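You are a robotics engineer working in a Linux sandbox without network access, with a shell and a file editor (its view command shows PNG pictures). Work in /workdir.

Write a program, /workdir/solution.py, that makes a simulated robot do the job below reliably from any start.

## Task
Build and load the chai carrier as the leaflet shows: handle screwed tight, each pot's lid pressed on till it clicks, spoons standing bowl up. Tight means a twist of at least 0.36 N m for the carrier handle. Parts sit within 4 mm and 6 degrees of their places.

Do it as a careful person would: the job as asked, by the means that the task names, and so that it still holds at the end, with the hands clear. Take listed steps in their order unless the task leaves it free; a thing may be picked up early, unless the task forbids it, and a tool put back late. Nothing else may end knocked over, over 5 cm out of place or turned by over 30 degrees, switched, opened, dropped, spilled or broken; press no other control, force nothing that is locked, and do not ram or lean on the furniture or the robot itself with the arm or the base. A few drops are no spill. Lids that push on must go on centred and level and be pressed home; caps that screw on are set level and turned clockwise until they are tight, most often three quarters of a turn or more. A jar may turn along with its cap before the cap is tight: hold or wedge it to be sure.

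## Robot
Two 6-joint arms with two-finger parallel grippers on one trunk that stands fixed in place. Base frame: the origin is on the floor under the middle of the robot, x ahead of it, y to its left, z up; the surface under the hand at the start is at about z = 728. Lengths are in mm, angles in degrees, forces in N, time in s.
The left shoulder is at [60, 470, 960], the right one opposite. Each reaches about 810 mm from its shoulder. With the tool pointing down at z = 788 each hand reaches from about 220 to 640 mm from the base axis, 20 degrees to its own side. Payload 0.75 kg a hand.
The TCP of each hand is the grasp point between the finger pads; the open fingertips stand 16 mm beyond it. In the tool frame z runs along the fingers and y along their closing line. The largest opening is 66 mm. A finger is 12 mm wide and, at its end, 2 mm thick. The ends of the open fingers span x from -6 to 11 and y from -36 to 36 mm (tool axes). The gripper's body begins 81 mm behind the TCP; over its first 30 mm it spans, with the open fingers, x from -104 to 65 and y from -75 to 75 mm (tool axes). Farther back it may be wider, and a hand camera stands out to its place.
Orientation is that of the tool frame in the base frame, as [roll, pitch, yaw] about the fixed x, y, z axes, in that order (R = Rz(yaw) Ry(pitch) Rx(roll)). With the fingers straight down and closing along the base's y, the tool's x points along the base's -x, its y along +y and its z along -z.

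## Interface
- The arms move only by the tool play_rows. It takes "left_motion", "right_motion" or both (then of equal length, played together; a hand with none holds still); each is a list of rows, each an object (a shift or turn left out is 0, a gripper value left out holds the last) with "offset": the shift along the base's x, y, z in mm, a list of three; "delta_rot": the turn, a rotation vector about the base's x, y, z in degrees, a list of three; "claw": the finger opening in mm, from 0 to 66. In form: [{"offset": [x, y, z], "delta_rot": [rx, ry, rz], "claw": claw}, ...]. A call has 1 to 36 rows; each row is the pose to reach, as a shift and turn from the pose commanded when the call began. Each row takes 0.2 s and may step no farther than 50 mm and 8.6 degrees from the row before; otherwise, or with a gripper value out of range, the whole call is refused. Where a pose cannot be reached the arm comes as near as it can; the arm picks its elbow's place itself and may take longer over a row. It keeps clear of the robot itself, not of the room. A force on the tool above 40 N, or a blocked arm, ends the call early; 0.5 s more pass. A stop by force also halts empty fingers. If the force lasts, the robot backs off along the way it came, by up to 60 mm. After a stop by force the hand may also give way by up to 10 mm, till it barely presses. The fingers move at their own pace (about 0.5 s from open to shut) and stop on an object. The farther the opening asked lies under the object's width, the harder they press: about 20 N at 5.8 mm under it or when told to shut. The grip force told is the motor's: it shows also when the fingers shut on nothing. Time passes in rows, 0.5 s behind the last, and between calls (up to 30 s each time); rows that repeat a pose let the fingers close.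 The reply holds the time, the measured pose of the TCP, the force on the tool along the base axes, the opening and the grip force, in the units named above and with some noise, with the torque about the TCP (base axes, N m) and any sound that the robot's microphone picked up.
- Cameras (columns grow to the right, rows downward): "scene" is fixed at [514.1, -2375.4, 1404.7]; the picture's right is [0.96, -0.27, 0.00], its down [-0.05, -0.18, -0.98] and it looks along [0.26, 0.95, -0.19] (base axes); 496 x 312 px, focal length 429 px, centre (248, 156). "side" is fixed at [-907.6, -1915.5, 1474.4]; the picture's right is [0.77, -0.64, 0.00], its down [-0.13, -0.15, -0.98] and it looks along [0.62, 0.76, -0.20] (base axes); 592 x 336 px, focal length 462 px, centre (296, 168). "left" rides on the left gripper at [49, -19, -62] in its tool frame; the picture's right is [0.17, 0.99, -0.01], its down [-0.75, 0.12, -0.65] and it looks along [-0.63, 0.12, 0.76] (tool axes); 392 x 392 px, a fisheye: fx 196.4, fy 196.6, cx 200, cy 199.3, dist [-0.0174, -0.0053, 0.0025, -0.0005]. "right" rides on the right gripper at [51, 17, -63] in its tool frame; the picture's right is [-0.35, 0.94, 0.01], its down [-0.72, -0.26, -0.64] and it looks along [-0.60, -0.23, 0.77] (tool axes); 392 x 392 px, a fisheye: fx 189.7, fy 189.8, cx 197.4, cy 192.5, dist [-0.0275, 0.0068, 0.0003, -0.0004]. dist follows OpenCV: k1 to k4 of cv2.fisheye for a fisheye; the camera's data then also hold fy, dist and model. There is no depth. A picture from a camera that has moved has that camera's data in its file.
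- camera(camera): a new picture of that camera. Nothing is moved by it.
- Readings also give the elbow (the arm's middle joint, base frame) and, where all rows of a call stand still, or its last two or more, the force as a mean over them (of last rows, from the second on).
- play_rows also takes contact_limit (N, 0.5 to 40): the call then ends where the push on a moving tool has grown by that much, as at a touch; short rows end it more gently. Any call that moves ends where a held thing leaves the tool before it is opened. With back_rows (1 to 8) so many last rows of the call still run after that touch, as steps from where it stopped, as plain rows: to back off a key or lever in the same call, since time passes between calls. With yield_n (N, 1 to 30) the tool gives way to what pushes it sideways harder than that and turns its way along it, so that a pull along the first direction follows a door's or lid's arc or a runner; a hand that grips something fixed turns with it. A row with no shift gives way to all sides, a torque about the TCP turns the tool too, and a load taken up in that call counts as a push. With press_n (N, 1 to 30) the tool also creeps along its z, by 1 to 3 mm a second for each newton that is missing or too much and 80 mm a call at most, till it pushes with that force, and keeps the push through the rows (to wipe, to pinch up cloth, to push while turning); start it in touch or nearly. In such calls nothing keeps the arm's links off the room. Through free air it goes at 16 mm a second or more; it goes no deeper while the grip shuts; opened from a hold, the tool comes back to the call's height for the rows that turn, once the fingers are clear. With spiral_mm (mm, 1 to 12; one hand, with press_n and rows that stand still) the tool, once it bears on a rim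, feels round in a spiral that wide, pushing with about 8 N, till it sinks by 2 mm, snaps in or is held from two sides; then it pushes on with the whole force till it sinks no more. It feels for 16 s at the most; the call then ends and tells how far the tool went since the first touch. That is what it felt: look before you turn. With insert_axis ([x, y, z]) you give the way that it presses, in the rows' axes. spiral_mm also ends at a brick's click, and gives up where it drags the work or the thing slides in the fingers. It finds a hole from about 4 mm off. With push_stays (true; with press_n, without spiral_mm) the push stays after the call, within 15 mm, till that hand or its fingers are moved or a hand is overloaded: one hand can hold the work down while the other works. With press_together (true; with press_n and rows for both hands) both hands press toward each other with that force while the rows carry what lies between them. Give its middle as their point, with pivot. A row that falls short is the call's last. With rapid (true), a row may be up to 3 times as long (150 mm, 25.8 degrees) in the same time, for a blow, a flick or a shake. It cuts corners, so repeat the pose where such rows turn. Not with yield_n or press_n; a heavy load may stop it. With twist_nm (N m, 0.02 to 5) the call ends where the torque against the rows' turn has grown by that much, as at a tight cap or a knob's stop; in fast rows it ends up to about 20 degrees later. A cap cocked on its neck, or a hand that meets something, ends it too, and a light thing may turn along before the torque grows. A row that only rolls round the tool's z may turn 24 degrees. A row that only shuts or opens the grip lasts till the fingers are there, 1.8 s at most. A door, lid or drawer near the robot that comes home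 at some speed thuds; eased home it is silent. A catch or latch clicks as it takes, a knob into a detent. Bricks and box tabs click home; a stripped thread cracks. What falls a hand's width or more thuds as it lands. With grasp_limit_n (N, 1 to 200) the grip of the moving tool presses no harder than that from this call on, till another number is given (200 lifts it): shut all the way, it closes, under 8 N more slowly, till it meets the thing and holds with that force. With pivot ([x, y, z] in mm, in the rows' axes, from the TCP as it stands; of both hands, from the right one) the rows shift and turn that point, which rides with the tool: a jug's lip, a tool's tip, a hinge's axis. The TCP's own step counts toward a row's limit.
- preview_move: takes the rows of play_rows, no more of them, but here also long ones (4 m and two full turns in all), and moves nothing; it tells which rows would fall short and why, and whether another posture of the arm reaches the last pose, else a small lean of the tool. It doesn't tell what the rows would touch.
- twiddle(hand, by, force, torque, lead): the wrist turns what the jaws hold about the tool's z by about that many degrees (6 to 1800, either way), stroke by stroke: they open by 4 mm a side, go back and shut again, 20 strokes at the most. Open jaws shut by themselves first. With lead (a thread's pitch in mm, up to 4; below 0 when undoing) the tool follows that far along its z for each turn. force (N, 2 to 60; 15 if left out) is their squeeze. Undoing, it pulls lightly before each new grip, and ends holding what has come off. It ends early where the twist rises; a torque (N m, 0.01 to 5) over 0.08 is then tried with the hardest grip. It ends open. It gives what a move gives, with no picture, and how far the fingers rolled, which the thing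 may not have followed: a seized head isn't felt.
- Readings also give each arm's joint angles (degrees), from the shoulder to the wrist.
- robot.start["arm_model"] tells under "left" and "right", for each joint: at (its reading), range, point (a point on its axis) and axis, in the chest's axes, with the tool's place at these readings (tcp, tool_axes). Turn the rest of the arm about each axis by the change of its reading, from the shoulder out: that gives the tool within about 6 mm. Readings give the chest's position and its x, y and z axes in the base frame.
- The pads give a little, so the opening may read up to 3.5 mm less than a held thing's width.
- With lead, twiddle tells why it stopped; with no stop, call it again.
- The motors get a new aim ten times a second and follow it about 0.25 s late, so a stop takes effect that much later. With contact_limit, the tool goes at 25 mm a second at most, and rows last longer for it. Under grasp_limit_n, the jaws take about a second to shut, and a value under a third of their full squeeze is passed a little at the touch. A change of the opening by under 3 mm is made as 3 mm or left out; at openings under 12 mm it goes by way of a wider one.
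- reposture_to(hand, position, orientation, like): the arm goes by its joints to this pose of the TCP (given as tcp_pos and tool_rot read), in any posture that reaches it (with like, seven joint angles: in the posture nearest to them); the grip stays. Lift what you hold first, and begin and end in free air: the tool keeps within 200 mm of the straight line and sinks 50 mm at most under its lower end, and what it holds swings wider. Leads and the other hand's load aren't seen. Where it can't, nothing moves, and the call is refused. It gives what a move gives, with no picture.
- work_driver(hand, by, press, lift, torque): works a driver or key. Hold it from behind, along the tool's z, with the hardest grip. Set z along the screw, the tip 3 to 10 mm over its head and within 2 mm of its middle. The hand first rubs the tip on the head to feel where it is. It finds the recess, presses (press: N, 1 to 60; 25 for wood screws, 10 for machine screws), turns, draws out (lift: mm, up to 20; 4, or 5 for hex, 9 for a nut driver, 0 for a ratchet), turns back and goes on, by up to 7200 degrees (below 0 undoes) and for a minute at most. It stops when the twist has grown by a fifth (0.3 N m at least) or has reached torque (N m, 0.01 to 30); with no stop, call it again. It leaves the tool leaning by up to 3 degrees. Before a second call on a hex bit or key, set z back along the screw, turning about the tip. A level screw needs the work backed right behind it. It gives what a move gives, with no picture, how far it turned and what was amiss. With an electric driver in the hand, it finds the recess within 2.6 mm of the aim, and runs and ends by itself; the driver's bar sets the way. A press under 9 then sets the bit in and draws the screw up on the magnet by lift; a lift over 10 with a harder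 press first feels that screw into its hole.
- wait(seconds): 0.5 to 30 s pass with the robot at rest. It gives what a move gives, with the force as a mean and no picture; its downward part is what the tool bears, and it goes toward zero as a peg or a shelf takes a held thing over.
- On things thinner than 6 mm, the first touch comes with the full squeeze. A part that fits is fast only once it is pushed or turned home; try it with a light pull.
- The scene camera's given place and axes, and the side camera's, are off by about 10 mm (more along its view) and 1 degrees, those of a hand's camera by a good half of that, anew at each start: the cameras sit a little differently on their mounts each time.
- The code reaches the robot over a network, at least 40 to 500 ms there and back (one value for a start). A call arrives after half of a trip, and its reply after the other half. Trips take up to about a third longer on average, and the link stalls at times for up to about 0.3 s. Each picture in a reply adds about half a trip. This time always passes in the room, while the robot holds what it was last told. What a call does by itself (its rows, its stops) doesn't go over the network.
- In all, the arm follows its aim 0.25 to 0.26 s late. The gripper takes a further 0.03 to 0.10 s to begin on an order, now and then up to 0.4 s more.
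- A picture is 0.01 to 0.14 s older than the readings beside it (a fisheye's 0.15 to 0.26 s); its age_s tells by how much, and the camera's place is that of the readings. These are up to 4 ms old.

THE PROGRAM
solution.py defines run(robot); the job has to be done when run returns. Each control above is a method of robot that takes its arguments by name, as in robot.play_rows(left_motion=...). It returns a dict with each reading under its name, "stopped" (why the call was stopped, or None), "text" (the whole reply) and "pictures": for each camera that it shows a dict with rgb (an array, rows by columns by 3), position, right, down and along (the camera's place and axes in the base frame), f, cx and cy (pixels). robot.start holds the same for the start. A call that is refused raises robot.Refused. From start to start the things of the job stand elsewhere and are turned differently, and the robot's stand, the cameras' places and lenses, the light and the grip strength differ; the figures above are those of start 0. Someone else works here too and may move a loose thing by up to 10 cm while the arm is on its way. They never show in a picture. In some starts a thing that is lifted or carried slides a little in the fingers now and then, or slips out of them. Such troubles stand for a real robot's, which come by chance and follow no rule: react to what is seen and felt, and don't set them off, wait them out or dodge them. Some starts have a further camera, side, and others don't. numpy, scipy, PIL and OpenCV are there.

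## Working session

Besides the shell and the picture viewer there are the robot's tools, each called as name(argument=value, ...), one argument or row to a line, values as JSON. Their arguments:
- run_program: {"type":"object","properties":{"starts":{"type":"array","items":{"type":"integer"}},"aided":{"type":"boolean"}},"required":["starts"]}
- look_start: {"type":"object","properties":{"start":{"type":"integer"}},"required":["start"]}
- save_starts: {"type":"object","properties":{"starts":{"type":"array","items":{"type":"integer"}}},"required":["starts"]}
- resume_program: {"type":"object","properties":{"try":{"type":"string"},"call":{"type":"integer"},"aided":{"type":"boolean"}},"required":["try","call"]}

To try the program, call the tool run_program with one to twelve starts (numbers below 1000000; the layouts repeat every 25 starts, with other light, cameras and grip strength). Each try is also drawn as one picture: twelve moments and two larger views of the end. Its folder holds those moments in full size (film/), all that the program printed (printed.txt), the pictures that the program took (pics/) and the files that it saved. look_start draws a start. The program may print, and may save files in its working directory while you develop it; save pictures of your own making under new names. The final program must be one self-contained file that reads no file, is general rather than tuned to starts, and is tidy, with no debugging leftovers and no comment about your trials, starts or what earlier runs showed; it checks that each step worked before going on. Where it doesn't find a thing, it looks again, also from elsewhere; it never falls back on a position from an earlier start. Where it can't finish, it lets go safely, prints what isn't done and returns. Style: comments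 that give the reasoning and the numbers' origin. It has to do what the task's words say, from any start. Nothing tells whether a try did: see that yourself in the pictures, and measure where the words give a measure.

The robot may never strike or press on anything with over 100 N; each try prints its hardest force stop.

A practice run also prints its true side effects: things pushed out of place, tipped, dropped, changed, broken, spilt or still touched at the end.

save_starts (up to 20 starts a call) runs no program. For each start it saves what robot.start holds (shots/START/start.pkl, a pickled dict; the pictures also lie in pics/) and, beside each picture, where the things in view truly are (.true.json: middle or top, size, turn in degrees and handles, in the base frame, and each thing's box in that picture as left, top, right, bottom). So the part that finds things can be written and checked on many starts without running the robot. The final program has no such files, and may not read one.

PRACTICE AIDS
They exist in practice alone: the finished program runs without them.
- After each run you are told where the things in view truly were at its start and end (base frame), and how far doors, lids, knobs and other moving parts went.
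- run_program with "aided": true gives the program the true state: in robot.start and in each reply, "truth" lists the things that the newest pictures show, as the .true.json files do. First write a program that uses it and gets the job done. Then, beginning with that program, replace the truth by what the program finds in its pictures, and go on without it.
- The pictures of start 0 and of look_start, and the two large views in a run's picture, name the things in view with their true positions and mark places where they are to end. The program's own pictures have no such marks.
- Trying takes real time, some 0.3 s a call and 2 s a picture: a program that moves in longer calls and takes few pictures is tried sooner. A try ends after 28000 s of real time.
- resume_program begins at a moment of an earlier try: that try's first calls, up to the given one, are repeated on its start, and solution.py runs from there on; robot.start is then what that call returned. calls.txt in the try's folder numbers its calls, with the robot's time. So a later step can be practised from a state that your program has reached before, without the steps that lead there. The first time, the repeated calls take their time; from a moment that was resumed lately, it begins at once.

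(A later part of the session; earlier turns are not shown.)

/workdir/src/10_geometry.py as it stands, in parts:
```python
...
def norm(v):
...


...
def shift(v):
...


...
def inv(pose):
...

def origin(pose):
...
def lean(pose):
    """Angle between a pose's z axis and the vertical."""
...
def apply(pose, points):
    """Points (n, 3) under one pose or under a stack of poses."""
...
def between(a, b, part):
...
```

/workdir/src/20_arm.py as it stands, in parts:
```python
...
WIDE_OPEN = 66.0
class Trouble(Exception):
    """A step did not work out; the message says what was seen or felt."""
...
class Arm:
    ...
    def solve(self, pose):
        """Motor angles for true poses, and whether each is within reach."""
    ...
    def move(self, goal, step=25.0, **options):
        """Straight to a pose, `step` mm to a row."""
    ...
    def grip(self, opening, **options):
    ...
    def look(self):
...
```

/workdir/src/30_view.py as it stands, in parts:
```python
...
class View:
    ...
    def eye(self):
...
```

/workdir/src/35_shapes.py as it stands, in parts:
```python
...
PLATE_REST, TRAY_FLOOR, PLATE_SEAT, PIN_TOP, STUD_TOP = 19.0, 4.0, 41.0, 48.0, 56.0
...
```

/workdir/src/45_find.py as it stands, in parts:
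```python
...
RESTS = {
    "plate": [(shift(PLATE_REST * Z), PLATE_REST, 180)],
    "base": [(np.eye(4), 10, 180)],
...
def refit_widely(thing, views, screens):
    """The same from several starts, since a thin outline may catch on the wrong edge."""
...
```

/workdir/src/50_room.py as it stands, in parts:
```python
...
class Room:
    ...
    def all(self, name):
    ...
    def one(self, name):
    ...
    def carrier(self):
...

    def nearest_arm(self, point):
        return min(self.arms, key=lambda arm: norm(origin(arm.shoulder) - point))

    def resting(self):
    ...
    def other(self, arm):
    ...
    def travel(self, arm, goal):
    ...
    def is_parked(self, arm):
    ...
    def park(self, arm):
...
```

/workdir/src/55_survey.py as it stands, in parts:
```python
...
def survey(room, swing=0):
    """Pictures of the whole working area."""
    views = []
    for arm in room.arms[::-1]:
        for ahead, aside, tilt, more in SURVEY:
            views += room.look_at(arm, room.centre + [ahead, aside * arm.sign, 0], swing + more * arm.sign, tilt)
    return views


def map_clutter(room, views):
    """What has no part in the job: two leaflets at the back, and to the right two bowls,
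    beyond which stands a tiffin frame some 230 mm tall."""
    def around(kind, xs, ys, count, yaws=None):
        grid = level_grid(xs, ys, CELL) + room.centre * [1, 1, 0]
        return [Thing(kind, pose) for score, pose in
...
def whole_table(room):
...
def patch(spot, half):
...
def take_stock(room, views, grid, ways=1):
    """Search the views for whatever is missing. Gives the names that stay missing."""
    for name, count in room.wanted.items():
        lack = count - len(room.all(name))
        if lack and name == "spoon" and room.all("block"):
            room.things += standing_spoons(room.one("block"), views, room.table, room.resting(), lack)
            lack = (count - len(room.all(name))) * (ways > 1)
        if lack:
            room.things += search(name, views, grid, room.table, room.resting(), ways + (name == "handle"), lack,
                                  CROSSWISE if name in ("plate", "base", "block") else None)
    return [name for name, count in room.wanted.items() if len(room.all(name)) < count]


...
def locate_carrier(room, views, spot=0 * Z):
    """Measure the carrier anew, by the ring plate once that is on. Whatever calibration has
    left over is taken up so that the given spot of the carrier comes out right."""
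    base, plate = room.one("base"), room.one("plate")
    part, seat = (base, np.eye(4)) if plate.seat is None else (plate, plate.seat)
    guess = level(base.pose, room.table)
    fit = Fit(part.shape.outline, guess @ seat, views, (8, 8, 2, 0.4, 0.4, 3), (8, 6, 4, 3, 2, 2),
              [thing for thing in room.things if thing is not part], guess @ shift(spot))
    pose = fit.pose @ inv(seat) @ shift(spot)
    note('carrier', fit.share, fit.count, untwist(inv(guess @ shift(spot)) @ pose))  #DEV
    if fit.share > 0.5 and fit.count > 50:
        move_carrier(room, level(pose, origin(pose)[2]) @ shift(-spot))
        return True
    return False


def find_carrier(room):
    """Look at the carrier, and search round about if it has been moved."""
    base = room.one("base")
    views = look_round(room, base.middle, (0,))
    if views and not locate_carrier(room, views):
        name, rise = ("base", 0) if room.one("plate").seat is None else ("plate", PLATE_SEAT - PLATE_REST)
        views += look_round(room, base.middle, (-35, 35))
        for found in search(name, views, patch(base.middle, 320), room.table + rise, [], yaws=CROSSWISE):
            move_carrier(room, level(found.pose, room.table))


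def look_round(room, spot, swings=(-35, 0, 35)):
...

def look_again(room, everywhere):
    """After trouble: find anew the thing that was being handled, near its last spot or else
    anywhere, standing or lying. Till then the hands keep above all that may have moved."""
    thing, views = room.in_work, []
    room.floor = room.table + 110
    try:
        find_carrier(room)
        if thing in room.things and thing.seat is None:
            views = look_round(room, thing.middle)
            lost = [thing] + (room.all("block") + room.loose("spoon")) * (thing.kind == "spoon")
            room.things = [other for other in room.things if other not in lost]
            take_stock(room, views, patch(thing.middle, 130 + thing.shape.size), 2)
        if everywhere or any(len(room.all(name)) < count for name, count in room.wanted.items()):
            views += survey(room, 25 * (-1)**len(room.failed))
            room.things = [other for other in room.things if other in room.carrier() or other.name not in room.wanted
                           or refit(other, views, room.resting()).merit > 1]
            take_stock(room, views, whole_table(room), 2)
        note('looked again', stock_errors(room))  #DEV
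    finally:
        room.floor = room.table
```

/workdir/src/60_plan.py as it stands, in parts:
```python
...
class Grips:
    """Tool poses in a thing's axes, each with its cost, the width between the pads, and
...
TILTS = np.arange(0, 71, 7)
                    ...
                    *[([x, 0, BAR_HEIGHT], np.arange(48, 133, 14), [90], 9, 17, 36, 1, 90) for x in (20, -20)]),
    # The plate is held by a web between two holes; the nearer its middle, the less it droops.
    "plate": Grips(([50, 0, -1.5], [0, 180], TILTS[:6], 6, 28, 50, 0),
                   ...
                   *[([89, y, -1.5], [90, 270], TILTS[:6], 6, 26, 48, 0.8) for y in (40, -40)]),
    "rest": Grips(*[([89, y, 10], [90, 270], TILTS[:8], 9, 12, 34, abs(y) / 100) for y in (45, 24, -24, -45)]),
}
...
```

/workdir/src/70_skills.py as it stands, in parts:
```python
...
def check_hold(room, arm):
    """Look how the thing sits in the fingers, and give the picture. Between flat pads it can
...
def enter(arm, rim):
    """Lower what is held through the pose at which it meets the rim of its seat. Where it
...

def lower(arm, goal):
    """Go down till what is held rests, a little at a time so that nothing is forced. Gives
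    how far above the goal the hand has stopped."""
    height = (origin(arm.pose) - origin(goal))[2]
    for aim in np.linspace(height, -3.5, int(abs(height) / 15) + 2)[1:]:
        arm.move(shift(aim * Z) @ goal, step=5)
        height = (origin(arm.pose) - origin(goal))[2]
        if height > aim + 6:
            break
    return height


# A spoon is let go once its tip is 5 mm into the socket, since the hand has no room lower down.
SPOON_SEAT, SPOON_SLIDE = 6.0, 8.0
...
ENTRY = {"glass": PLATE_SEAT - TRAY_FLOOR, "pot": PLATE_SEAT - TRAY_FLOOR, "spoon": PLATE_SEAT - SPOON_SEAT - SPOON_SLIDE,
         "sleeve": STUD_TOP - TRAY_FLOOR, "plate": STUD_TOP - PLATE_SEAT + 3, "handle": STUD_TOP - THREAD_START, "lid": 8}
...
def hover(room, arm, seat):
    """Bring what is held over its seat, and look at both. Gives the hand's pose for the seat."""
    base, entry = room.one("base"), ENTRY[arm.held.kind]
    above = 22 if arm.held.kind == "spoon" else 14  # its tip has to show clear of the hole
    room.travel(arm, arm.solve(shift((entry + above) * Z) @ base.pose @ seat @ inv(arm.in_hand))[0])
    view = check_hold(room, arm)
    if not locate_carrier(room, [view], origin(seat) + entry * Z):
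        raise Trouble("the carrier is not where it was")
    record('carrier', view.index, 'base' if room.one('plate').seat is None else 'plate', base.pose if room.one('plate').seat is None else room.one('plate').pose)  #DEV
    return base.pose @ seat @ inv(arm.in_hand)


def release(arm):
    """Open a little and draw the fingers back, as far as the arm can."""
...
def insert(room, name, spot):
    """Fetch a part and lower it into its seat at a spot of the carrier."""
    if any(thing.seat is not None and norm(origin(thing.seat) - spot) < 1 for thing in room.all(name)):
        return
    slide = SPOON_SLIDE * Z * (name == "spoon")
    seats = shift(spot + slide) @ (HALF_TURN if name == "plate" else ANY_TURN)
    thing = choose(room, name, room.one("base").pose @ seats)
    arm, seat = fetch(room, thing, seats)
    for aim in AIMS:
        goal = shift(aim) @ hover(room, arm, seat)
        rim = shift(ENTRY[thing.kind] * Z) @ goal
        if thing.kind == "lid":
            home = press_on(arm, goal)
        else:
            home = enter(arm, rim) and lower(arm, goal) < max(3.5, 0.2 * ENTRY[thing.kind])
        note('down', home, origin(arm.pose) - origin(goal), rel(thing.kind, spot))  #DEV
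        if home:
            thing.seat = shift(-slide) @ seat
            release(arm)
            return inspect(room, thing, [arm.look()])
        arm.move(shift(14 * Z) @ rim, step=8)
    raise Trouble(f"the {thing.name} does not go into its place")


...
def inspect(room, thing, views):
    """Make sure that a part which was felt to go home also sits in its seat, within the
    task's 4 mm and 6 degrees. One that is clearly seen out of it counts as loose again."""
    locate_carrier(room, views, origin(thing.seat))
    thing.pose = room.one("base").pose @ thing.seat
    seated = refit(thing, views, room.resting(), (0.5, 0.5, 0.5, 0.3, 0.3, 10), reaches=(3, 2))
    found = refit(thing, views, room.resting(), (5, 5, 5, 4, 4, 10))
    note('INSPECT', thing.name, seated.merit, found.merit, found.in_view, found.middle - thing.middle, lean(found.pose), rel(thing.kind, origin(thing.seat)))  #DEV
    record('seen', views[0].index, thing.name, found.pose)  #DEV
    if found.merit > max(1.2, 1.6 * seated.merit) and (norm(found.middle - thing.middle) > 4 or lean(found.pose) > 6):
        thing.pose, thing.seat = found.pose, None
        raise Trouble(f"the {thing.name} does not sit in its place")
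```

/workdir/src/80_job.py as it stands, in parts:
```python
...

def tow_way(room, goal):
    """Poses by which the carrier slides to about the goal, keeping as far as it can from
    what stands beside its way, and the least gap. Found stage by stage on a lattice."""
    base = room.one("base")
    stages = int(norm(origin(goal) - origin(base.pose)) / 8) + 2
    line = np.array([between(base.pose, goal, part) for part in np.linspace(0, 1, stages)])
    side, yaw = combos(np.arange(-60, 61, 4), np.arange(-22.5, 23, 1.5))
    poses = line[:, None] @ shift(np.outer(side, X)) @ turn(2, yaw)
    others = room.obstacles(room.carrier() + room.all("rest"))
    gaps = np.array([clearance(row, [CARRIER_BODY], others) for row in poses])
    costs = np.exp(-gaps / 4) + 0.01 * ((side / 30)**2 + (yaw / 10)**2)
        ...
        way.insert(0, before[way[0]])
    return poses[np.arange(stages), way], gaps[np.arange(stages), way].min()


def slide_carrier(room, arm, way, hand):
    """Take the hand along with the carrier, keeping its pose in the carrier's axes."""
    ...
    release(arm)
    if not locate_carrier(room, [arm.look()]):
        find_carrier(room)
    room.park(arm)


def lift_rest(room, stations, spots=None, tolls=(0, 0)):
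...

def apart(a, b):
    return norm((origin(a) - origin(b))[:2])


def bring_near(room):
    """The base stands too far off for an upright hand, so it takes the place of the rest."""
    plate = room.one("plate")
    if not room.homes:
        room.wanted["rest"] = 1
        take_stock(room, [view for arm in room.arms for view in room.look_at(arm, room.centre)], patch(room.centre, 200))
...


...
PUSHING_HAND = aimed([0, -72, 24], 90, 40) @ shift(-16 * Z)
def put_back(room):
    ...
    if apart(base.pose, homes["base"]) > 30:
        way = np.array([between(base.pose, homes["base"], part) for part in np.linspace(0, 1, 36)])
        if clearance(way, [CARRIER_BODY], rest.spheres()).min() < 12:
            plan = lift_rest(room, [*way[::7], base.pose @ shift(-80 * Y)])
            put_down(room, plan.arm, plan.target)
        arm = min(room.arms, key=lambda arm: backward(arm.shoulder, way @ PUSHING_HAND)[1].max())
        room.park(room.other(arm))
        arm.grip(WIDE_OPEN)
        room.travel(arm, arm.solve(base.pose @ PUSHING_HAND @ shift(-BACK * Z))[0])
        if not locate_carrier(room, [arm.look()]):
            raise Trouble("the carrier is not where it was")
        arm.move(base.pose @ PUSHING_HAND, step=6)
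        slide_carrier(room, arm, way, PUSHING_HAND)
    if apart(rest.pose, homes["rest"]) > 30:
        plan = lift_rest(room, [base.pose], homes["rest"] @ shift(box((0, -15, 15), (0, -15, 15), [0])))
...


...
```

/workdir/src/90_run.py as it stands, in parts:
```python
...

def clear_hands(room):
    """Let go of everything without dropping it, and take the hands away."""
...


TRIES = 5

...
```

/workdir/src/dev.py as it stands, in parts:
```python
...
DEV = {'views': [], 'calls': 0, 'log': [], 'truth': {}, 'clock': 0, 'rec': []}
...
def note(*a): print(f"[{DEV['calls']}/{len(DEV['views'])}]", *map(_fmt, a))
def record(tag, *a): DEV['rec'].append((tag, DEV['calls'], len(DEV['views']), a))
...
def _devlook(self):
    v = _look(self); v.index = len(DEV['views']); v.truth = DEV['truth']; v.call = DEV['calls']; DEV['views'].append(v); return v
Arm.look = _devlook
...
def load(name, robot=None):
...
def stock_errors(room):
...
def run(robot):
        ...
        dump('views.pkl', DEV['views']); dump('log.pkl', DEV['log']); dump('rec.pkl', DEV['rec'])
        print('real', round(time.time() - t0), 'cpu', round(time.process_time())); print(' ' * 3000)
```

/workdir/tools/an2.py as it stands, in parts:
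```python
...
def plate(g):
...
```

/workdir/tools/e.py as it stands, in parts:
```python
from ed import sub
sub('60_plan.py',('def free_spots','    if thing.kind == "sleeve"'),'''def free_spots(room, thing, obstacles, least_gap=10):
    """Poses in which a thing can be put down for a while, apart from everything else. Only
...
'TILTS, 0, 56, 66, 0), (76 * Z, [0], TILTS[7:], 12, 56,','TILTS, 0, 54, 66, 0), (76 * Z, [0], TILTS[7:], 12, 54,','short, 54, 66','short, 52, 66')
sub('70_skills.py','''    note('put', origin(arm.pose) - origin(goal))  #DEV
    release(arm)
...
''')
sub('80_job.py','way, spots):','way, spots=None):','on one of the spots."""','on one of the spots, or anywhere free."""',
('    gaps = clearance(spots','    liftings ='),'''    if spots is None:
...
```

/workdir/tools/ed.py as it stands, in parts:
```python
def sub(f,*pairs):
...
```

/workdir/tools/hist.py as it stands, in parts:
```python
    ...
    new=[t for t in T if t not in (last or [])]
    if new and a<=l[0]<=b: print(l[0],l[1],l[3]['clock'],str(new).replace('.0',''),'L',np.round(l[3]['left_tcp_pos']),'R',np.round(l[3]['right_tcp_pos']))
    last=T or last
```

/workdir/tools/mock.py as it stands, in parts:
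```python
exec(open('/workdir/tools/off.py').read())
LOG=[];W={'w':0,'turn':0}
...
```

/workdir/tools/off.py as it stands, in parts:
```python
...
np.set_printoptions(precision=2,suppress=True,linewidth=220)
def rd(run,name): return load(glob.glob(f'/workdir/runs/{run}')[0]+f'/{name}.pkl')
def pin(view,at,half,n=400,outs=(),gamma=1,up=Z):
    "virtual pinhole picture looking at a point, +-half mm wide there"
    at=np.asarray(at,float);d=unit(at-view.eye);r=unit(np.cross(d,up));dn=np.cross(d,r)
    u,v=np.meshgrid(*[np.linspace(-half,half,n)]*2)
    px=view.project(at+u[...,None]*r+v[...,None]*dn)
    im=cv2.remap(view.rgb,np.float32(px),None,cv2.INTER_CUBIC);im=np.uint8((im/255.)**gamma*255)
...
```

```bash
cd /workdir && python3 - <<'E'
import sys; sys.path.insert(0,'tools')
from ed import sub
sub('60_plan.py',('    # The plate is held by a web','    "rest": Grips'),'''    # The plate is held by a web between two holes near its middle; farther out it twists free.
    "plate": Grips(([50, 0, -1.5], [0, 180], TILTS[:7], 6, 28, 50, 0.3),
                   ([0, 40, -1.5], [90, 270], TILTS[:7], 6, 48, 66, 0)),
''')
sub('55_survey.py','("plate", "base", "block")','("plate", "base", "block", "rest")',
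('def look_again',None),'''def look_again(room, everywhere):
    """After trouble: find anew the thing that was being handled, near its last spot or else
    anywhere, standing or lying. Till then the hands keep above all that may have moved."""
    def review(things, grid, least):
        for thing in things:
            found = refit_widely(thing, views, room.resting())
            thing.pose = found.pose
            if found.merit < least:
                room.things.remove(thing)
        return take_stock(room, views, grid, 2)

    thing, views = room.in_work, []
    loose = [other for other in room.resting() if other.name in room.wanted and other not in room.carrier()]
    room.floor = room.table + 110
    try:
        find_carrier(room)
        if thing in loose:
            views += look_round(room, thing.middle)
            review(room.all("block") + room.loose("spoon") if thing.kind == "spoon" else [thing],
                   patch(thing.middle, 130 + thing.shape.size), 1.4)
        if everywhere or any(len(room.all(name)) < count for name, count in room.wanted.items()):
            views += survey(room, 25 * (-1)**len(room.failed))
            review([other for other in loose if other in room.things], whole_table(room), 1)
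        note('looked again', stock_errors(room))  #DEV
    finally:
        room.floor = room.table


''','''    base, plate = room.one("base"), room.one("plate")
    part, seat = (base, np.eye(4)) if plate.seat is None else (plate, plate.seat)
''','''    base, part = room.one("base"), room.top_of_carrier()
    seat = np.eye(4) if part is base else part.seat
''','''        name, rise = ("base", 0) if room.one("plate").seat is None else ("plate", PLATE_SEAT - PLATE_REST)
''','''        name, rise = ("base", 0) if room.top_of_carrier() is base else ("plate", PLATE_SEAT - PLATE_REST)
''')
sub('50_room.py','''    def nearest_arm(''','''    def top_of_carrier(self):
        return self.one("plate" if any(thing.kind == "plate" for thing in self.carrier()) else "base")

    def nearest_arm(''')
sub('45_find.py','''[(shift(PLATE_REST * Z), PLATE_REST, 180)]''','''[(shift(height * Z), height, 180) for height in (PLATE_REST, PIN_TOP)]''')
sub('70_skills.py',('def lower(','# A spoon is let go'),'''def lower(arm, goal, beyond=3.0):
    """Go down till what is held rests, a little at a time so that nothing is forced. Gives
    how far above the goal the hand has stopped."""
    height = (origin(arm.pose) - origin(goal))[2]
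    for aim in np.linspace(height, -beyond, int(abs(height) / 15) + 2)[1:]:
        arm.move(shift(aim * Z) @ goal, step=5)
        height = (origin(arm.pose) - origin(goal))[2]
        if height > aim + 6:
            break
    return height


def centre(arm, goal):
    """A glass has some 3 mm of play in its hole. Where the hand has strayed in setting it
    down, ease it up and set it down again, aiming off by as much."""
    aim = 0 * Z
    for _ in range(4):
        off = origin(arm.pose) - origin(goal)
        if norm(off[:2]) < 1:
            break
        aim = aim - 0.7 * off * [1, 1, 0]
        arm.move(shift(aim + (off[2] + 4) * Z) @ goal)
        arm.move(shift(aim + min(off[2] - 1.5, -1) * Z) @ goal, step=3)


''','''    room.travel(arm, arm.solve(shift((entry + above) * Z) @ base.pose @ seat @ inv(arm.in_hand))[0])
    view = check_hold(room, arm)
    if not locate_carrier(room, [view], origin(seat) + entry * Z):
        raise Trouble("the carrier is not where it was")
    record('carrier', view.index, 'base' if room.one('plate').seat is None else 'plate', base.pose if room.one('plate').seat is None else room.one('plate').pose)  #DEV
    return base.pose @ seat @ inv(arm.in_hand)
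''','''    views = []
    for aside in (0 * Z, 10 * Z - 110 * Y, 0 * Z):  # where it hides the carrier, look past it
        room.travel(arm, arm.solve(base.pose @ shift(aside + (entry + above) * Z) @ seat @ inv(arm.in_hand))[0])
        view = check_hold(room, arm)
        views += [view] * locate_carrier(room, [view], origin(seat) + entry * Z)
        record('carrier', view.index, room.top_of_carrier().name, room.top_of_carrier().pose)  #DEV
        if views and not aside.any():
            return base.pose @ seat @ inv(arm.in_hand)
        if arm.held.kind != "plate":
            break
    raise Trouble("the carrier is not where it was")
'''.replace('views = []','seen = False').replace('views += [view] *','seen |=').replace('if views and','if seen and'),
'''            home = enter(arm, rim) and lower(arm, goal) < max(3.5, 0.2 * ENTRY[thing.kind])
''','''            beyond = 0.5 if thing.kind in ("plate", "spoon") else 3  # pressed down, the plate would tip
            home = enter(arm, rim) and lower(arm, goal, beyond) < max(4, 0.2 * ENTRY[thing.kind])
        if home and thing.kind in ("glass", "pot"):
            centre(arm, goal)
''','''    if found.merit > max(1.2, 1.6 * seated.merit) and (norm(found.middle - thing.middle) > 4 or lean(found.pose) > 6):
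''','''    astray = found.merit > max(1.2, 1.6 * seated.merit) and (norm(found.middle - thing.middle) > 4 or lean(found.pose) > 6)
    if astray or thing.kind == "plate" and origin(found.pose)[2] > room.table + PLATE_SEAT + 6:  # on top of its pins
''')
sub('80_job.py','''        room.park(room.other(arm))
        arm.grip(WIDE_OPEN)
''','''        find_carrier(room)
        room.park(room.other(arm))
        arm.grip(WIDE_OPEN)
''','''        if not locate_carrier(room, [arm.look()]):
            raise Trouble("the carrier is not where it was")
        arm.move(base.pose @ PUSHING_HAND, step=6)
        slide_carrier(room, arm, way, PUSHING_HAND)
''','''        arm.move(base.pose @ PUSHING_HAND, step=6)
        slide_carrier(room, arm, straight_way(base.pose, homes["base"], 6), PUSHING_HAND)
''','''np.array([between(base.pose, homes["base"], part) for part in np.linspace(0, 1, 36)])''','straight_way(base.pose, homes["base"], 40)','*way[::7]','*way',
'''def tow_way(''','''def apart(a, b):
    return norm((origin(a) - origin(b))[:2])


def straight_way(start, goal, step):
    return np.array([between(start, goal, part) for part in np.linspace(0, 1, int(apart(start, goal) / step) + 2)])


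def tow_way(''','''    base = room.one("base")
    stages = int(norm(origin(goal) - origin(base.pose)) / 8) + 2
    line = np.array([between(base.pose, goal, part) for part in np.linspace(0, 1, stages)])
''','''    line = straight_way(room.one("base").pose, goal, 8)
''','poses[np.arange(stages), way], gaps[np.arange(stages), way].min()','poses[np.arange(len(way)), way], gaps[np.arange(len(way)), way].min()',
'''def apart(a, b):
    return norm((origin(a) - origin(b))[:2])


def bring_near''','def bring_near')
sub('90_run.py',('def clear_hands','TRIES = 5'),'''def set_down_here(room, arm):
    """The last resort: lower what is held till it rests on whatever is below."""
    lowest = apply(arm.pose @ arm.in_hand, arm.held.shape.corners)[:, 2].min()
    lower(arm, shift((room.table - lowest) * Z) @ arm.pose)
    release(arm)


def clear_hands(room):
    """Let go of everything without dropping it, and take the hands away."""
    for arm in sorted(room.arms, key=lambda arm: bool(arm.held and arm.held.seat is None)):
        for unload in (set_aside, set_aside, set_down_here, set_down_here):
            try:
                if arm.held and arm.held.seat is None:
                    unload(room, arm)
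                elif not room.is_parked(arm):
                    release(arm)
                room.park(arm)
                break
            except (Trouble, arm.robot.Refused) as trouble:
                print(f"While clearing the {arm.side} hand: {trouble}.")
                room.failed.append(arm.pose)


''')
sub('dev.py',"DEV['views'].append(v); return v","c = copy.copy(v); c.rgb = cv2.imencode('.png', v.rgb)[1]; c.clear = cv2.imencode('.png', v.clear)[1]; DEV['views'].append(c); return v",
"print('real', round(time.time() - t0),","import resource; print('real', round(time.time() - t0), 'MB', resource.getrusage(0).ru_maxrss // 1000,")
sub('tools/off.py',"def rd(run,name): return load(glob.glob(f'/workdir/runs/{run}')[0]+f'/{name}.pkl')","""def rd(run,name):
    r=load(glob.glob(f'/workdir/runs/{run}')[0]+f'/{name}.pkl')
    if name=='views':
        for v in r:
            if v.rgb.ndim<3: v.rgb=cv2.imdecode(v.rgb,-1);v.clear=cv2.imdecode(v.clear,-1)
    return r""")
sub('tools/hist.py',"l[3]['clock']","l[3].get('clock')")
E
cat > p.sh <<'E'
#!/bin/bash
d=/workdir/runs/$1; [ -d $d ] || d=$(ls -d /workdir/runs/$1* | head -1)
cat $d/printed.txt | cut -c1-${2:-220} | grep -v -e '^ *$' -e '[~^]\{3\}' | tr -s ' ' | sed 's,array,,g'
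E
cat > t.sh <<'E'
#!/bin/bash
for d in $(ls -dv /workdir/runs/$1*); do echo "== $(basename $d)"; /workdir/p.sh $(basename $d) 130 | grep -e rouble -e TROUBLE -e MOVED -e "Not done" -e built -e "^real" -e Error -e While -e '^ File' -e 'tight route' -e 'robot says' | grep -v "'snap'" | head -${2:-14}; done
E
chmod +x t.sh; ./build.sh exp/full.py; (for i in $(seq 100); do sleep 20; echo $(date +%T) $(free -m | sed -n 2p) $(pgrep -c python); done > /tmp/mem.txt 2>&1 &)
```

```text
(no output)
```

run_program(
  starts=[0,3,4,5,6,9],
  aided=true,
)

```text
start 0: the program ran to its end; ended at 2131 s after 1041 calls; force stops 0; side effects: none; picture: runs/038_start0/film.png
truly, at the start (base frame, mm): carrier base middle [554.0, 19.0, 756.0], turned -101.0 degrees; spacer sleeve middle [410.0, -347.0, 745.0], turned -123.0 degrees; ring plate middle [339.0, 1.0, 746.0], turned 92.0 degrees; cutting glass middle [497.0, -400.0, 771.0], turned -138.0 degrees; cutting glass middle [292.0, 387.0, 771.0], turned -138.0 degrees; cutting glass middle [403.0, 269.0, 771.0], turned 19.0 degrees; cutting glass middle [507.0, 334.0, 771.0], turned -68.0 degrees; cutting glass middle [764.0, 327.0, 771.0], turned -46.0 degrees; cutting glass middle [758.0, -216.0, 771.0], turned 13.0 degrees; white sugar pot middle [330.0, 253.0, 763.0], turned 76.0 degrees; green fennel pot middle [559.0, 260.0, 763.0], turned -41.0 degrees; stirring spoon middle [315.0, -263.0, 794.0], turned 116.0 degrees; stirring spoon middle [301.0, -306.0, 794.0], turned 159.0 degrees; carrier handle middle [530.0, -258.0, 740.0], turned 180.0 degrees; white pot lid middle [653.0, -245.0, 742.0], turned -159.0 degrees; green pot lid middle [425.0, -264.0, 742.0], turned -17.0 degrees
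truly, at the end (base frame, mm): carrier base middle [360.0, 13.0, 756.0], turned -98.0 degrees; spacer sleeve middle [361.0, 13.0, 750.0], turned 46.0 degrees; ring plate middle [360.0, 13.0, 769.0], turned 82.0 degrees; cutting glass middle [392.0, -42.0, 776.0], turned 34.0 degrees; cutting glass middle [328.0, 68.0, 776.0], turned 25.0 degrees; cutting glass middle [313.0, -31.0, 776.0], turned -49.0 degrees; cutting glass middle [406.0, 57.0, 776.0], turned 75.0 degrees; cutting glass middle [418.0, 133.0, 776.0], turned -148.0 degrees; cutting glass middle [338.0, 145.0, 776.0], turned 17.0 degrees; white sugar pot middle [383.0, -119.0, 768.0], turned 152.0 degrees; green fennel pot middle [302.0, -108.0, 768.0], turned -138.0 degrees; stirring spoon middle [415.0, 4.0, 793.0], turned -51.0 degrees; stirring spoon middle [287.0, 18.0, 772.0], turned -107.0 degrees; carrier handle middle [360.0, 13.0, 841.0], turned 178.0 degrees; white pot lid middle [383.0, -119.0, 808.0], turned 173.0 degrees; green pot lid middle [302.0, -108.0, 808.0], turned 86.0 degrees

start 3: the program ran to its end; ended at 1608 s after 1012 calls; force stops 2, the hardest at 42 N; side effects: none; picture: runs/038_start3/film.png
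truly, at the start (base frame, mm): carrier base middle [553.0, 61.0, 761.0], turned -95.0 degrees; spacer sleeve middle [363.0, -213.0, 750.0], turned 31.0 degrees; ring plate middle [371.0, 29.0, 751.0], turned 88.0 degrees; cutting glass middle [533.0, -258.0, 776.0], turned 163.0 degrees; cutting glass middle [350.0, 363.0, 776.0], turned 156.0 degrees; cutting glass middle [490.0, 310.0, 776.0], turned 127.0 degrees; cutting glass middle [326.0, 268.0, 776.0], turned 10.0 degrees; cutting glass middle [694.0, 359.0, 776.0], turned 107.0 degrees; cutting glass middle [571.0, 382.0, 776.0], turned 102.0 degrees; white sugar pot middle [420.0, 380.0, 768.0], turned 6.0 degrees; green fennel pot middle [425.0, -199.0, 768.0], turned 153.0 degrees; stirring spoon middle [297.0, -239.0, 799.0], turned 24.0 degrees; stirring spoon middle [314.0, -282.0, 799.0], turned -60.0 degrees; carrier handle middle [276.0, -210.0, 810.0], turned -129.0 degrees; white pot lid middle [646.0, -297.0, 747.0], turned -79.0 degrees; green pot lid middle [410.0, -313.0, 747.0], turned -75.0 degrees
truly, at the end (base frame, mm): carrier base middle [380.0, 27.0, 761.0], turned -93.0 degrees; spacer sleeve middle [380.0, 27.0, 755.0], turned -58.0 degrees; ring plate middle [380.0, 27.0, 774.0], turned 87.0 degrees; cutting glass middle [418.0, -26.0, 781.0], turned 140.0 degrees; cutting glass middle [341.0, 79.0, 781.0], turned -39.0 degrees; cutting glass middle [421.0, 76.0, 781.0], turned -55.0 degrees; cutting glass middle [337.0, -21.0, 781.0], turned -22.0 degrees; cutting glass middle [348.0, 157.0, 781.0], turned -27.0 degrees; cutting glass middle [426.0, 153.0, 781.0], turned 49.0 degrees; white sugar pot middle [411.0, -103.0, 773.0], turned 100.0 degrees; green fennel pot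 middle [332.0, -99.0, 773.0], turned -99.0 degrees; stirring spoon middle [323.0, 30.0, 798.0], turned -10.0 degrees; stirring spoon middle [437.0, 27.0, 798.0], turned -70.0 degrees; carrier handle middle [380.0, 27.0, 846.0], turned -142.0 degrees; white pot lid middle [411.0, -103.0, 813.0], turned -28.0 degrees; green pot lid middle [332.0, -99.0, 813.0], turned -59.0 degrees

start 4: the program did not end by itself; ended at 1306 s after 751 calls; force stops 0; side effects: none; picture: runs/038_start4/film.png
truly, at the start (base frame, mm): carrier base middle [549.0, 4.0, 761.0], turned -84.0 degrees; spacer sleeve middle [379.0, -414.0, 750.0], turned 108.0 degrees; ring plate middle [374.0, -25.0, 750.0], turned 94.0 degrees; cutting glass middle [310.0, 218.0, 776.0], turned 112.0 degrees; cutting glass middle [306.0, 310.0, 776.0], turned 30.0 degrees; cutting glass middle [427.0, 202.0, 776.0], turned -88.0 degrees; cutting glass middle [590.0, -419.0, 776.0], turned 87.0 degrees; cutting glass middle [517.0, 236.0, 776.0], turned -32.0 degrees; cutting glass middle [553.0, -243.0, 776.0], turned -115.0 degrees; white sugar pot middle [613.0, 281.0, 768.0], turned 114.0 degrees; green fennel pot middle [444.0, 312.0, 768.0], turned 149.0 degrees; stirring spoon middle [355.0, -292.0, 799.0], turned -81.0 degrees; stirring spoon middle [367.0, -337.0, 799.0], turned -166.0 degrees; carrier handle middle [484.0, -330.0, 745.0], turned 3.0 degrees; white pot lid middle [758.0, -325.0, 746.0], turned -3.0 degrees; green pot lid middle [582.0, -311.0, 746.0], turned 127.0 degrees
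truly, at the end (base frame, mm): carrier base middle [384.0, -20.0, 761.0], turned -86.0 degrees; spacer sleeve middle [385.0, -21.0, 755.0], turned 45.0 degrees; ring plate middle [384.0, -21.0, 773.0], turned 94.0 degrees; cutting glass middle [339.0, 27.0, 781.0], turned -55.0 degrees; cutting glass middle [335.0, 104.0, 781.0], turned -65.0 degrees; cutting glass middle [420.0, 31.0, 781.0], turned 96.0 degrees; cutting glass middle [427.0, -68.0, 781.0], turned 111.0 degrees; cutting glass middle [415.0, 110.0, 781.0], turned -57.0 degrees; cutting glass middle [347.0, -75.0, 781.0], turned 169.0 degrees; white sugar pot middle [433.0, -146.0, 773.0], turned 83.0 degrees; green fennel pot middle [353.0, -152.0, 773.0], turned 23.0 degrees; stirring spoon middle [441.0, -17.0, 798.0], turned 130.0 degrees; stirring spoon middle [328.0, -28.0, 798.0], turned -166.0 degrees; carrier handle middle [384.0, -20.0, 846.0], turned -179.0 degrees; white pot lid middle [433.0, -146.0, 813.0], turned 111.0 degrees; green pot lid middle [353.0, -152.0, 813.0], turned 161.0 degrees
[ 0.4  0.4 -0.3 -0.3 -0.1  0.2]
[693/111] width 14.8 [ 0.5  0.4  0.2 -0.3  0.   0.2]
[695/112] hold green lid 0.73 71 [-0.2 -0.6 -0.5  0.   0.  -0. ] 14.8
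[697/113] hold green lid 0.75 71 [-0.1  0.3  0.7 -0.  -0.   0. ] 14.8
[697/113] carrier 0.97 116 [ 1.1 -0.6  0.9 -0.  -0.1  0.2]
[699/113] over [-0.2  0.4 11.4]
[700/113] press 5 [ 1.3 -0.2  0.1] [2.3 1.8 9.6] [-25.  27.   3.]
[701/113]    robot says {'heard': 'snap'}
[701/113] press 10 [ 1.3 -0.9 -1.1] [ 3.1  4.  17. ] [-15.  12.  -1.]
[702/113] down True [ 1.3 -0.8 -1.1] [(array([129.5, -40.1]), 66.0, 0)]
[705/114] carrier 0.85 142 [-0.  -0.1  0.9 -0.  -0.1  0. ]
[705/114] INSPECT green lid 1.57 1.65 0.98 [ 1.  -0.6 -1.3] 1.36 [(array([129.5, -40.1]), 66.0, 0)]
[705/114] CHECKPOINT 15 clock 1222.1
[705/114] PLAN spoon right True 2.25 34.98 35.0 [ 3.7 -0.  86.6] [438.1 -13.7 747. ]
[709/115] seen spoon 1.42 [ 0.2  0.5 -0.1 -0.6  0.2 -2.1]
[711/115] at [ 0.1  1.1 -0.1  0.2  0.1  0.4]
[712/115] width 4.3 [-0.2  0.5  0.5 -0.1 -0.2  0.2]
[714/116] hold spoon 0.82 82 [-0.2 -0.   0.1  0.  -0.7 -0.7] 4.4
[718/117] hold spoon 0.8 84 [-0.1  0.  -0.2  0.   0.3  0.7] 4.4
[718/117] carrier 0.78 205 [-1.  -0.1  0.9 -0.1 -0.2  0.1]
[723/117] over [-2.  -1.3  2.2]
[724/117] enter 1.0 [-2.6  0.3 -8.9] [-13.3 -10.5   2.6]
[726/117] down True [-0.7 -0.1  0.6] [(array([ 2., 57.]), 16.0, 1)]
[727/117] !!MOVED stirring spoon [441.0, -18.0, 809.0] [441.0, -17.0, 798.0] 0 hands [478, 32]
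[729/118] carrier 0.73 192 [-0.3 -0.1  0.8 -0.1 -0.2 -0.1]
[729/118] INSPECT spoon 1.09 1.42 0.58 [-1.5  2.3  0.8] 0.43 [(array([ 1. , 57.1]), 5.0, 0)]
[729/118] CHECKPOINT 16 clock 1268.3
[729/118] PLAN spoon right True 1.37 22.37 21.0 [-1.2  0.  87.2] [322.1 -20.5 746.9]
[733/119] seen spoon 1.45 [-0.5 -0.5 -0.1  0.9 -0.6 -3. ]
[736/119] at [ 0.3 -0.4 -0.2  0.1  0.1  0.2]
[737/119] width 4.3 [ 0.2  0.4 -0.3 -0.2  0.2 -0.1]
[739/120] hold spoon 0.91 80 [ 0.  -0.2  0.1  0.1 -0.4 -0.6] 4.3
[742/121] hold spoon 0.82 82 [-0.1 -0.4  0.   0.  -0.2  0.8] 4.3
[742/121] carrier 0.85 252 [ 1.2  0.   0.4 -0.1  0.1  0.2]
[745/121] over [-0.5  0.2  3.2]
[746/121] enter 1.0 [ 0.5  0.1 -5.1] [0.8 3.  3.9]
[748/121] down True [ 0.6 -0.6  0.9] [(array([  1.9, -58.3]), 16.0, 1)]
[749/121] !!MOVED stirring spoon [326.0, -26.0, 810.0] [328.0, -28.0, 798.0] 3 hands [482, 37]
[751/122] carrier 0.88 217 [ 0.2 -0.   0.5 -0.1 -0.1 -0.1]
[751/122] INSPECT spoon 0.48 1.1 0.58 [ 5.2 -0.5  3.1] 2.79 [(array([  4.1, -56.4]), 5.0, 4)]
[751/122] CHECKPOINT 17 clock 1305.4

start 5: the program ran to its end; ended at 1251 s after 757 calls; force stops 0; side effects: none; picture: runs/038_start5/film.png
truly, at the start (base frame, mm): carrier base middle [625.0, 115.0, 759.0], turned -91.0 degrees; spacer sleeve middle [414.0, -228.0, 748.0], turned -162.0 degrees; ring plate middle [451.0, 146.0, 748.0], turned 87.0 degrees; cutting glass middle [427.0, 396.0, 773.0], turned 30.0 degrees; cutting glass middle [410.0, 466.0, 773.0], turned 129.0 degrees; cutting glass middle [577.0, 368.0, 773.0], turned 77.0 degrees; cutting glass middle [653.0, 472.0, 773.0], turned 93.0 degrees; cutting glass middle [726.0, 347.0, 773.0], turned 100.0 degrees; cutting glass middle [755.0, 438.0, 773.0],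 turned 152.0 degrees; white sugar pot middle [660.0, -212.0, 766.0], turned -89.0 degrees; green fennel pot middle [626.0, -130.0, 766.0], turned 31.0 degrees; stirring spoon middle [417.0, -132.0, 797.0], turned -79.0 degrees; stirring spoon middle [426.0, -175.0, 797.0], turned -158.0 degrees; carrier handle middle [359.0, -74.0, 743.0], turned -56.0 degrees; white pot lid middle [500.0, -91.0, 744.0], turned 85.0 degrees; green pot lid middle [527.0, -245.0, 744.0], turned 142.0 degrees
truly, at the end (base frame, mm): carrier base middle [626.0, 134.0, 759.0], turned -80.0 degrees; spacer sleeve middle [626.0, 133.0, 753.0], turned -164.0 degrees; ring plate middle [625.0, 134.0, 771.0], turned 100.0 degrees; cutting glass middle [655.0, 191.0, 778.0], turned -169.0 degrees; cutting glass middle [640.0, 269.0, 778.0], turned 80.0 degrees; cutting glass middle [596.0, 77.0, 778.0], turned 67.0 degrees; cutting glass middle [578.0, 176.0, 778.0], turned 74.0 degrees; cutting glass middle [675.0, 91.0, 778.0], turned 160.0 degrees; cutting glass middle [561.0, 253.0, 778.0], turned 94.0 degrees; white sugar pot middle [687.0, 15.0, 771.0], turned -29.0 degrees; green fennel pot middle [610.0, 2.0, 771.0], turned 89.0 degrees; stirring spoon middle [685.0, 143.0, 796.0], turned -78.0 degrees; stirring spoon middle [570.0, 127.0, 796.0], turned -86.0 degrees; carrier handle middle [626.0, 134.0, 843.0], turned 170.0 degrees; white pot lid middle [687.0, 15.0, 810.0], turned 146.0 degrees; green pot lid middle [610.0, 2.0, 810.0], turned -112.0 degrees

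start 6: the program ran to its end; ended at 1425 s after 619 calls; force stops 0; side effects: none; picture: runs/038_start6/film.png
truly, at the start (base frame, mm): carrier base middle [534.0, 23.0, 763.0], turned -91.0 degrees; spacer sleeve middle [570.0, -303.0, 751.0], turned 20.0 degrees; ring plate middle [352.0, -33.0, 752.0], turned 92.0 degrees; cutting glass middle [355.0, 219.0, 777.0], turned 100.0 degrees; cutting glass middle [300.0, 337.0, 777.0], turned 108.0 degrees; cutting glass middle [574.0, -244.0, 777.0], turned 4.0 degrees; cutting glass middle [665.0, -202.0, 777.0], turned -12.0 degrees; cutting glass middle [560.0, 243.0, 777.0], turned -129.0 degrees; cutting glass middle [708.0, 330.0, 777.0], turned 93.0 degrees; white sugar pot middle [383.0, 303.0, 769.0], turned 140.0 degrees; green fennel pot middle [471.0, 231.0, 769.0], turned 98.0 degrees; stirring spoon middle [336.0, -296.0, 801.0], turned -107.0 degrees; stirring spoon middle [342.0, -339.0, 801.0], turned -63.0 degrees; carrier handle middle [458.0, -346.0, 746.0], turned 11.0 degrees; white pot lid middle [747.0, -351.0, 748.0], turned -95.0 degrees; green pot lid middle [389.0, -396.0, 748.0], turned -39.0 degrees
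truly, at the end (base frame, mm): carrier base middle [364.0, -22.0, 763.0], turned -83.0 degrees; spacer sleeve middle [364.0, -21.0, 756.0], turned 6.0 degrees; ring plate middle [364.0, -22.0, 779.0], turned 97.0 degrees; cutting glass middle [355.0, 219.0, 777.0], turned 100.0 degrees; cutting glass middle [300.0, 337.0, 777.0], turned 108.0 degrees; cutting glass middle [577.0, -244.0, 777.0], turned 5.0 degrees; cutting glass middle [665.0, -202.0, 777.0], turned -12.0 degrees; cutting glass middle [560.0, 243.0, 777.0], turned -129.0 degrees; cutting glass middle [708.0, 330.0, 777.0], turned 93.0 degrees; white sugar pot middle [383.0, 303.0, 769.0], turned 140.0 degrees; green fennel pot middle [471.0, 231.0, 769.0], turned 98.0 degrees; stirring spoon middle [336.0, -296.0, 801.0], turned -99.0 degrees; stirring spoon middle [342.0, -340.0, 801.0], turned -64.0 degrees; carrier handle middle [453.0, -204.0, 751.0], turned 163.0 degrees; white pot lid middle [747.0, -351.0, 748.0], turned -95.0 degrees; green pot lid middle [389.0, -396.0, 748.0], turned -39.0 degrees

start 9: the program ran to its end; ended at 2178 s after 1166 calls; force stops 0; side effects: none; picture: runs/038_start9/film.png
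truly, at the start (base frame, mm): carrier base middle [550.0, -30.0, 751.0], turned -94.0 degrees; spacer sleeve middle [406.0, -405.0, 740.0], turned -26.0 degrees; ring plate middle [360.0, 3.0, 740.0], turned 98.0 degrees; cutting glass middle [688.0, -280.0, 765.0], turned -16.0 degrees; cutting glass middle [341.0, 313.0, 765.0], turned 90.0 degrees; cutting glass middle [420.0, 250.0, 765.0], turned -4.0 degrees; cutting glass middle [435.0, 325.0, 765.0], turned 7.0 degrees; cutting glass middle [535.0, -276.0, 765.0], turned -39.0 degrees; cutting glass middle [518.0, 289.0, 765.0], turned 143.0 degrees; white sugar pot middle [322.0, 228.0, 758.0], turned -159.0 degrees; green fennel pot middle [550.0, 219.0, 758.0], turned -176.0 degrees; stirring spoon middle [299.0, -287.0, 789.0], turned -179.0 degrees; stirring spoon middle [324.0, -320.0, 789.0], turned 131.0 degrees; carrier handle middle [315.0, -440.0, 735.0], turned -116.0 degrees; white pot lid middle [444.0, -359.0, 736.0], turned 38.0 degrees; green pot lid middle [406.0, -216.0, 736.0], turned 100.0 degrees
truly, at the end (base frame, mm): carrier base middle [295.0, 91.0, 751.0], turned -114.0 degrees; spacer sleeve middle [296.0, 91.0, 745.0], turned 142.0 degrees; ring plate middle [296.0, 89.0, 763.0], turned 66.0 degrees; cutting glass middle [238.0, 59.0, 770.0], turned 49.0 degrees; cutting glass middle [312.0, 223.0, 770.0], turned 166.0 degrees; cutting glass middle [353.0, 119.0, 770.0], turned 153.0 degrees; cutting glass middle [384.0, 191.0, 770.0], turned -52.0 degrees; cutting glass middle [314.0, 25.0, 770.0], turned -45.0 degrees; cutting glass middle [278.0, 151.0, 770.0], turned -20.0 degrees; white sugar pot middle [282.0, -44.0, 763.0], turned -22.0 degrees; green fennel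 pot middle [208.0, -12.0, 763.0], turned 175.0 degrees; stirring spoon middle [246.0, 113.0, 788.0], turned 159.0 degrees; stirring spoon middle [349.0, 62.0, 788.0], turned 91.0 degrees; carrier handle middle [295.0, 91.0, 835.0], turned 155.0 degrees; white pot lid middle [282.0, -44.0, 802.0], turned 44.0 degrees; green pot lid middle [208.0, -12.0, 802.0], turned 157.0 degrees
```

```bash
cd /workdir; ./t.sh 038; awk 'NR%10==1' /tmp/mem.txt
```

```text
== 038_start0
Trouble with glass 6 in its hole: the right arm cannot reach [ 762. -205. 799.].
[517/82] TROUBLE at insert>fetch>pick>grasp>move
[693/112] !!MOVED green pot lid [425.0, -264.0, 742.0] [416.0, -315.0, 742.0] 0 hands [770, 82]
[694/112] !!MOVED green pot lid [416.0, -315.0, 742.0] [412.0, -337.0, 742.0] 0 hands [790, 98]
Trouble with the green lid pressed on: the green lid is not where it should be.
[695/113] TROUBLE at insert>fetch>pick>grasp>look_closely
[748/124] !!MOVED stirring spoon [418.0, 4.0, 804.0] [415.0, 4.0, 793.0] 5 hands [458, 34]
[798/131] !!MOVED stirring spoon [295.0, 24.0, 808.0] [287.0, 18.0, 772.0] 88 hands [461, 62]
[821/137] robot says {'left hand out of reach, approached as far as the arm can': "row 18 (row 18: the arm would meet the robot
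Trouble with the carrier and the plate's rest back in their places: the left arm was stopped on its way: row 18 (row 18: the arm w
[821/137] TROUBLE at put_back>travel
[854/146] robot says {'left hand out of reach, approached as far as the arm can': "row 18 (row 18: the arm would meet the robot
Trouble with the carrier and the plate's rest back in their places: the left arm was stopped on its way: row 18 (row 18: the arm w
[854/146] TROUBLE at put_back>travel
== 038_start3
[87/38] !!MOVED green fennel pot [425.0, -199.0, 768.0] [430.0, -252.0, 768.0] 0 hands [708, 78]
Trouble with the green pot in its hole: the green pot is not where it should be.
[587/98] TROUBLE at insert>fetch>pick>grasp>look_closely
[649/110] robot says {'stopped': 'stopped in row 2 (right hand): the force on the tool passed its limit at 42 N (the readings a
[672/112] robot says {'stopped': 'stopped in row 2 (right hand): the force on the tool passed its limit at 40 N (the readings a
Trouble with the white lid pressed on: the white lid does not go into its place.
[702/114] TROUBLE at insert
[781/131] !!MOVED stirring spoon [438.0, 24.0, 808.0] [437.0, 27.0, 798.0] 4 hands [440, 32]
[800/135] !!MOVED stirring spoon [323.0, 30.0, 808.0] [322.0, 30.0, 798.0] 0 hands [434, 32]
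[827/141] robot says {'left hand out of reach, approached as far as the arm can': "row 18 (row 18: the arm would meet the robot
Trouble with the carrier and the plate's rest back in their places: the left arm was stopped on its way: row 18 (row 18: the arm w
[827/141] TROUBLE at put_back>travel
[846/146] robot says {'left hand out of reach, approached as far as the arm can': "row 18 (row 18: the arm would meet the robot
Trouble with the carrier and the plate's rest back in their places: the left arm was stopped on its way: row 18 (row 18: the arm w
== 038_start4
Trouble with the sleeve on the stud: the sleeve is not where it should be.
[88/39] TROUBLE at insert>fetch>pick>grasp>look_closely
[208/62] !!MOVED carrier handle [385.0, -20.0, 861.0] [385.0, -19.0, 851.0] 0 hands [454, 11]
[727/117] !!MOVED stirring spoon [441.0, -18.0, 809.0] [441.0, -17.0, 798.0] 0 hands [478, 32]
[749/121] !!MOVED stirring spoon [326.0, -26.0, 810.0] [328.0, -28.0, 798.0] 3 hands [482, 37]
== 038_start5
[674/108] !!MOVED stirring spoon [511.0, 156.0, 805.0] [511.0, 157.0, 796.0] 0 hands [33, 622]
[694/112] !!MOVED stirring spoon [396.0, 175.0, 806.0] [398.0, 176.0, 796.0] 4 hands [29, 622]
The carrier is built and loaded.
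real 1408 MB 1475 cpu 87
== 038_start6
[187/57] !!MOVED carrier handle [370.0, -28.0, 867.0] [391.0, -42.0, 850.0] 29 hands [477, 44]
[188/57] !!MOVED carrier handle [391.0, -42.0, 850.0] [434.0, -95.0, 834.0] 18 hands [536, 56]
[190/58] !!MOVED carrier handle [434.0, -95.0, 834.0] [453.0, -204.0, 751.0] 86 hands [669, 312]
Trouble with the handle tight: the plate is not where it should be.
[195/59] TROUBLE at tighten_handle>grasp>look_closely
Trouble with the handle tight: the plate is not where it should be.
[210/63] TROUBLE at tighten_handle>grasp>look_closely
Trouble with the handle tight: the plate is not where it should be.
[260/85] TROUBLE at tighten_handle>grasp>look_closely
Trouble with the handle tight: the plate is not where it should be.
[311/107] TROUBLE at tighten_handle>grasp>look_closely
Trouble with the handle tight: the plate is not where it should be.
[361/129] TROUBLE at tighten_handle>grasp>look_closely
[391/136] robot says {'left hand out of reach, approached as far as the arm can': "row 2 (row 2: the arm would meet the robot's
== 038_start9
Trouble with the carrier within reach: something is in the way of the rest.
[168/53] TROUBLE at bring_near>put_down
While clearing the left hand: the rest cannot be placed as it is held.
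While clearing the left hand: the rest cannot be placed as it is held.
Trouble with glass 1 in its hole: the glass cannot be placed as it is held.
[402/63] TROUBLE at insert>fetch>best_place
Trouble with the green lid pressed on: the green lid does not go into its place.
[780/117] TROUBLE at insert
While clearing the right hand: something is in the way of the green lid.
While clearing the right hand: something is in the way of the green lid.
[790/119] !!MOVED green pot lid [553.0, -129.0, 868.0] [560.0, -124.0, 736.0] 0 hands [630, 152]
[790/119] robot says {'heard': 'thud'}
Trouble with the green lid pressed on: the fingers met something on their way to the green lid.
[813/124] TROUBLE at insert>fetch>pick>grasp
05:12:35 Mem: 3984 346 3399 13 466 3638 1
05:15:55 Mem: 3984 1321 2440 13 450 2663 13
05:19:16 Mem: 3984 1065 2759 13 387 2919 13
05:22:36 Mem: 3984 1157 2698 13 357 2827 13
05:25:56 Mem: 3984 1174 2736 13 303 2810 13
05:29:16 Mem: 3984 1288 2598 13 328 2696 13
05:32:36 Mem: 3984 1122 2686 13 407 2861 11
05:35:56 Mem: 3984 1454 2410 13 352 2529 11
05:39:16 Mem: 3984 872 3144 13 182 3112 7
05:42:36 Mem: 3984 670 3206 13 335 3314 5
```

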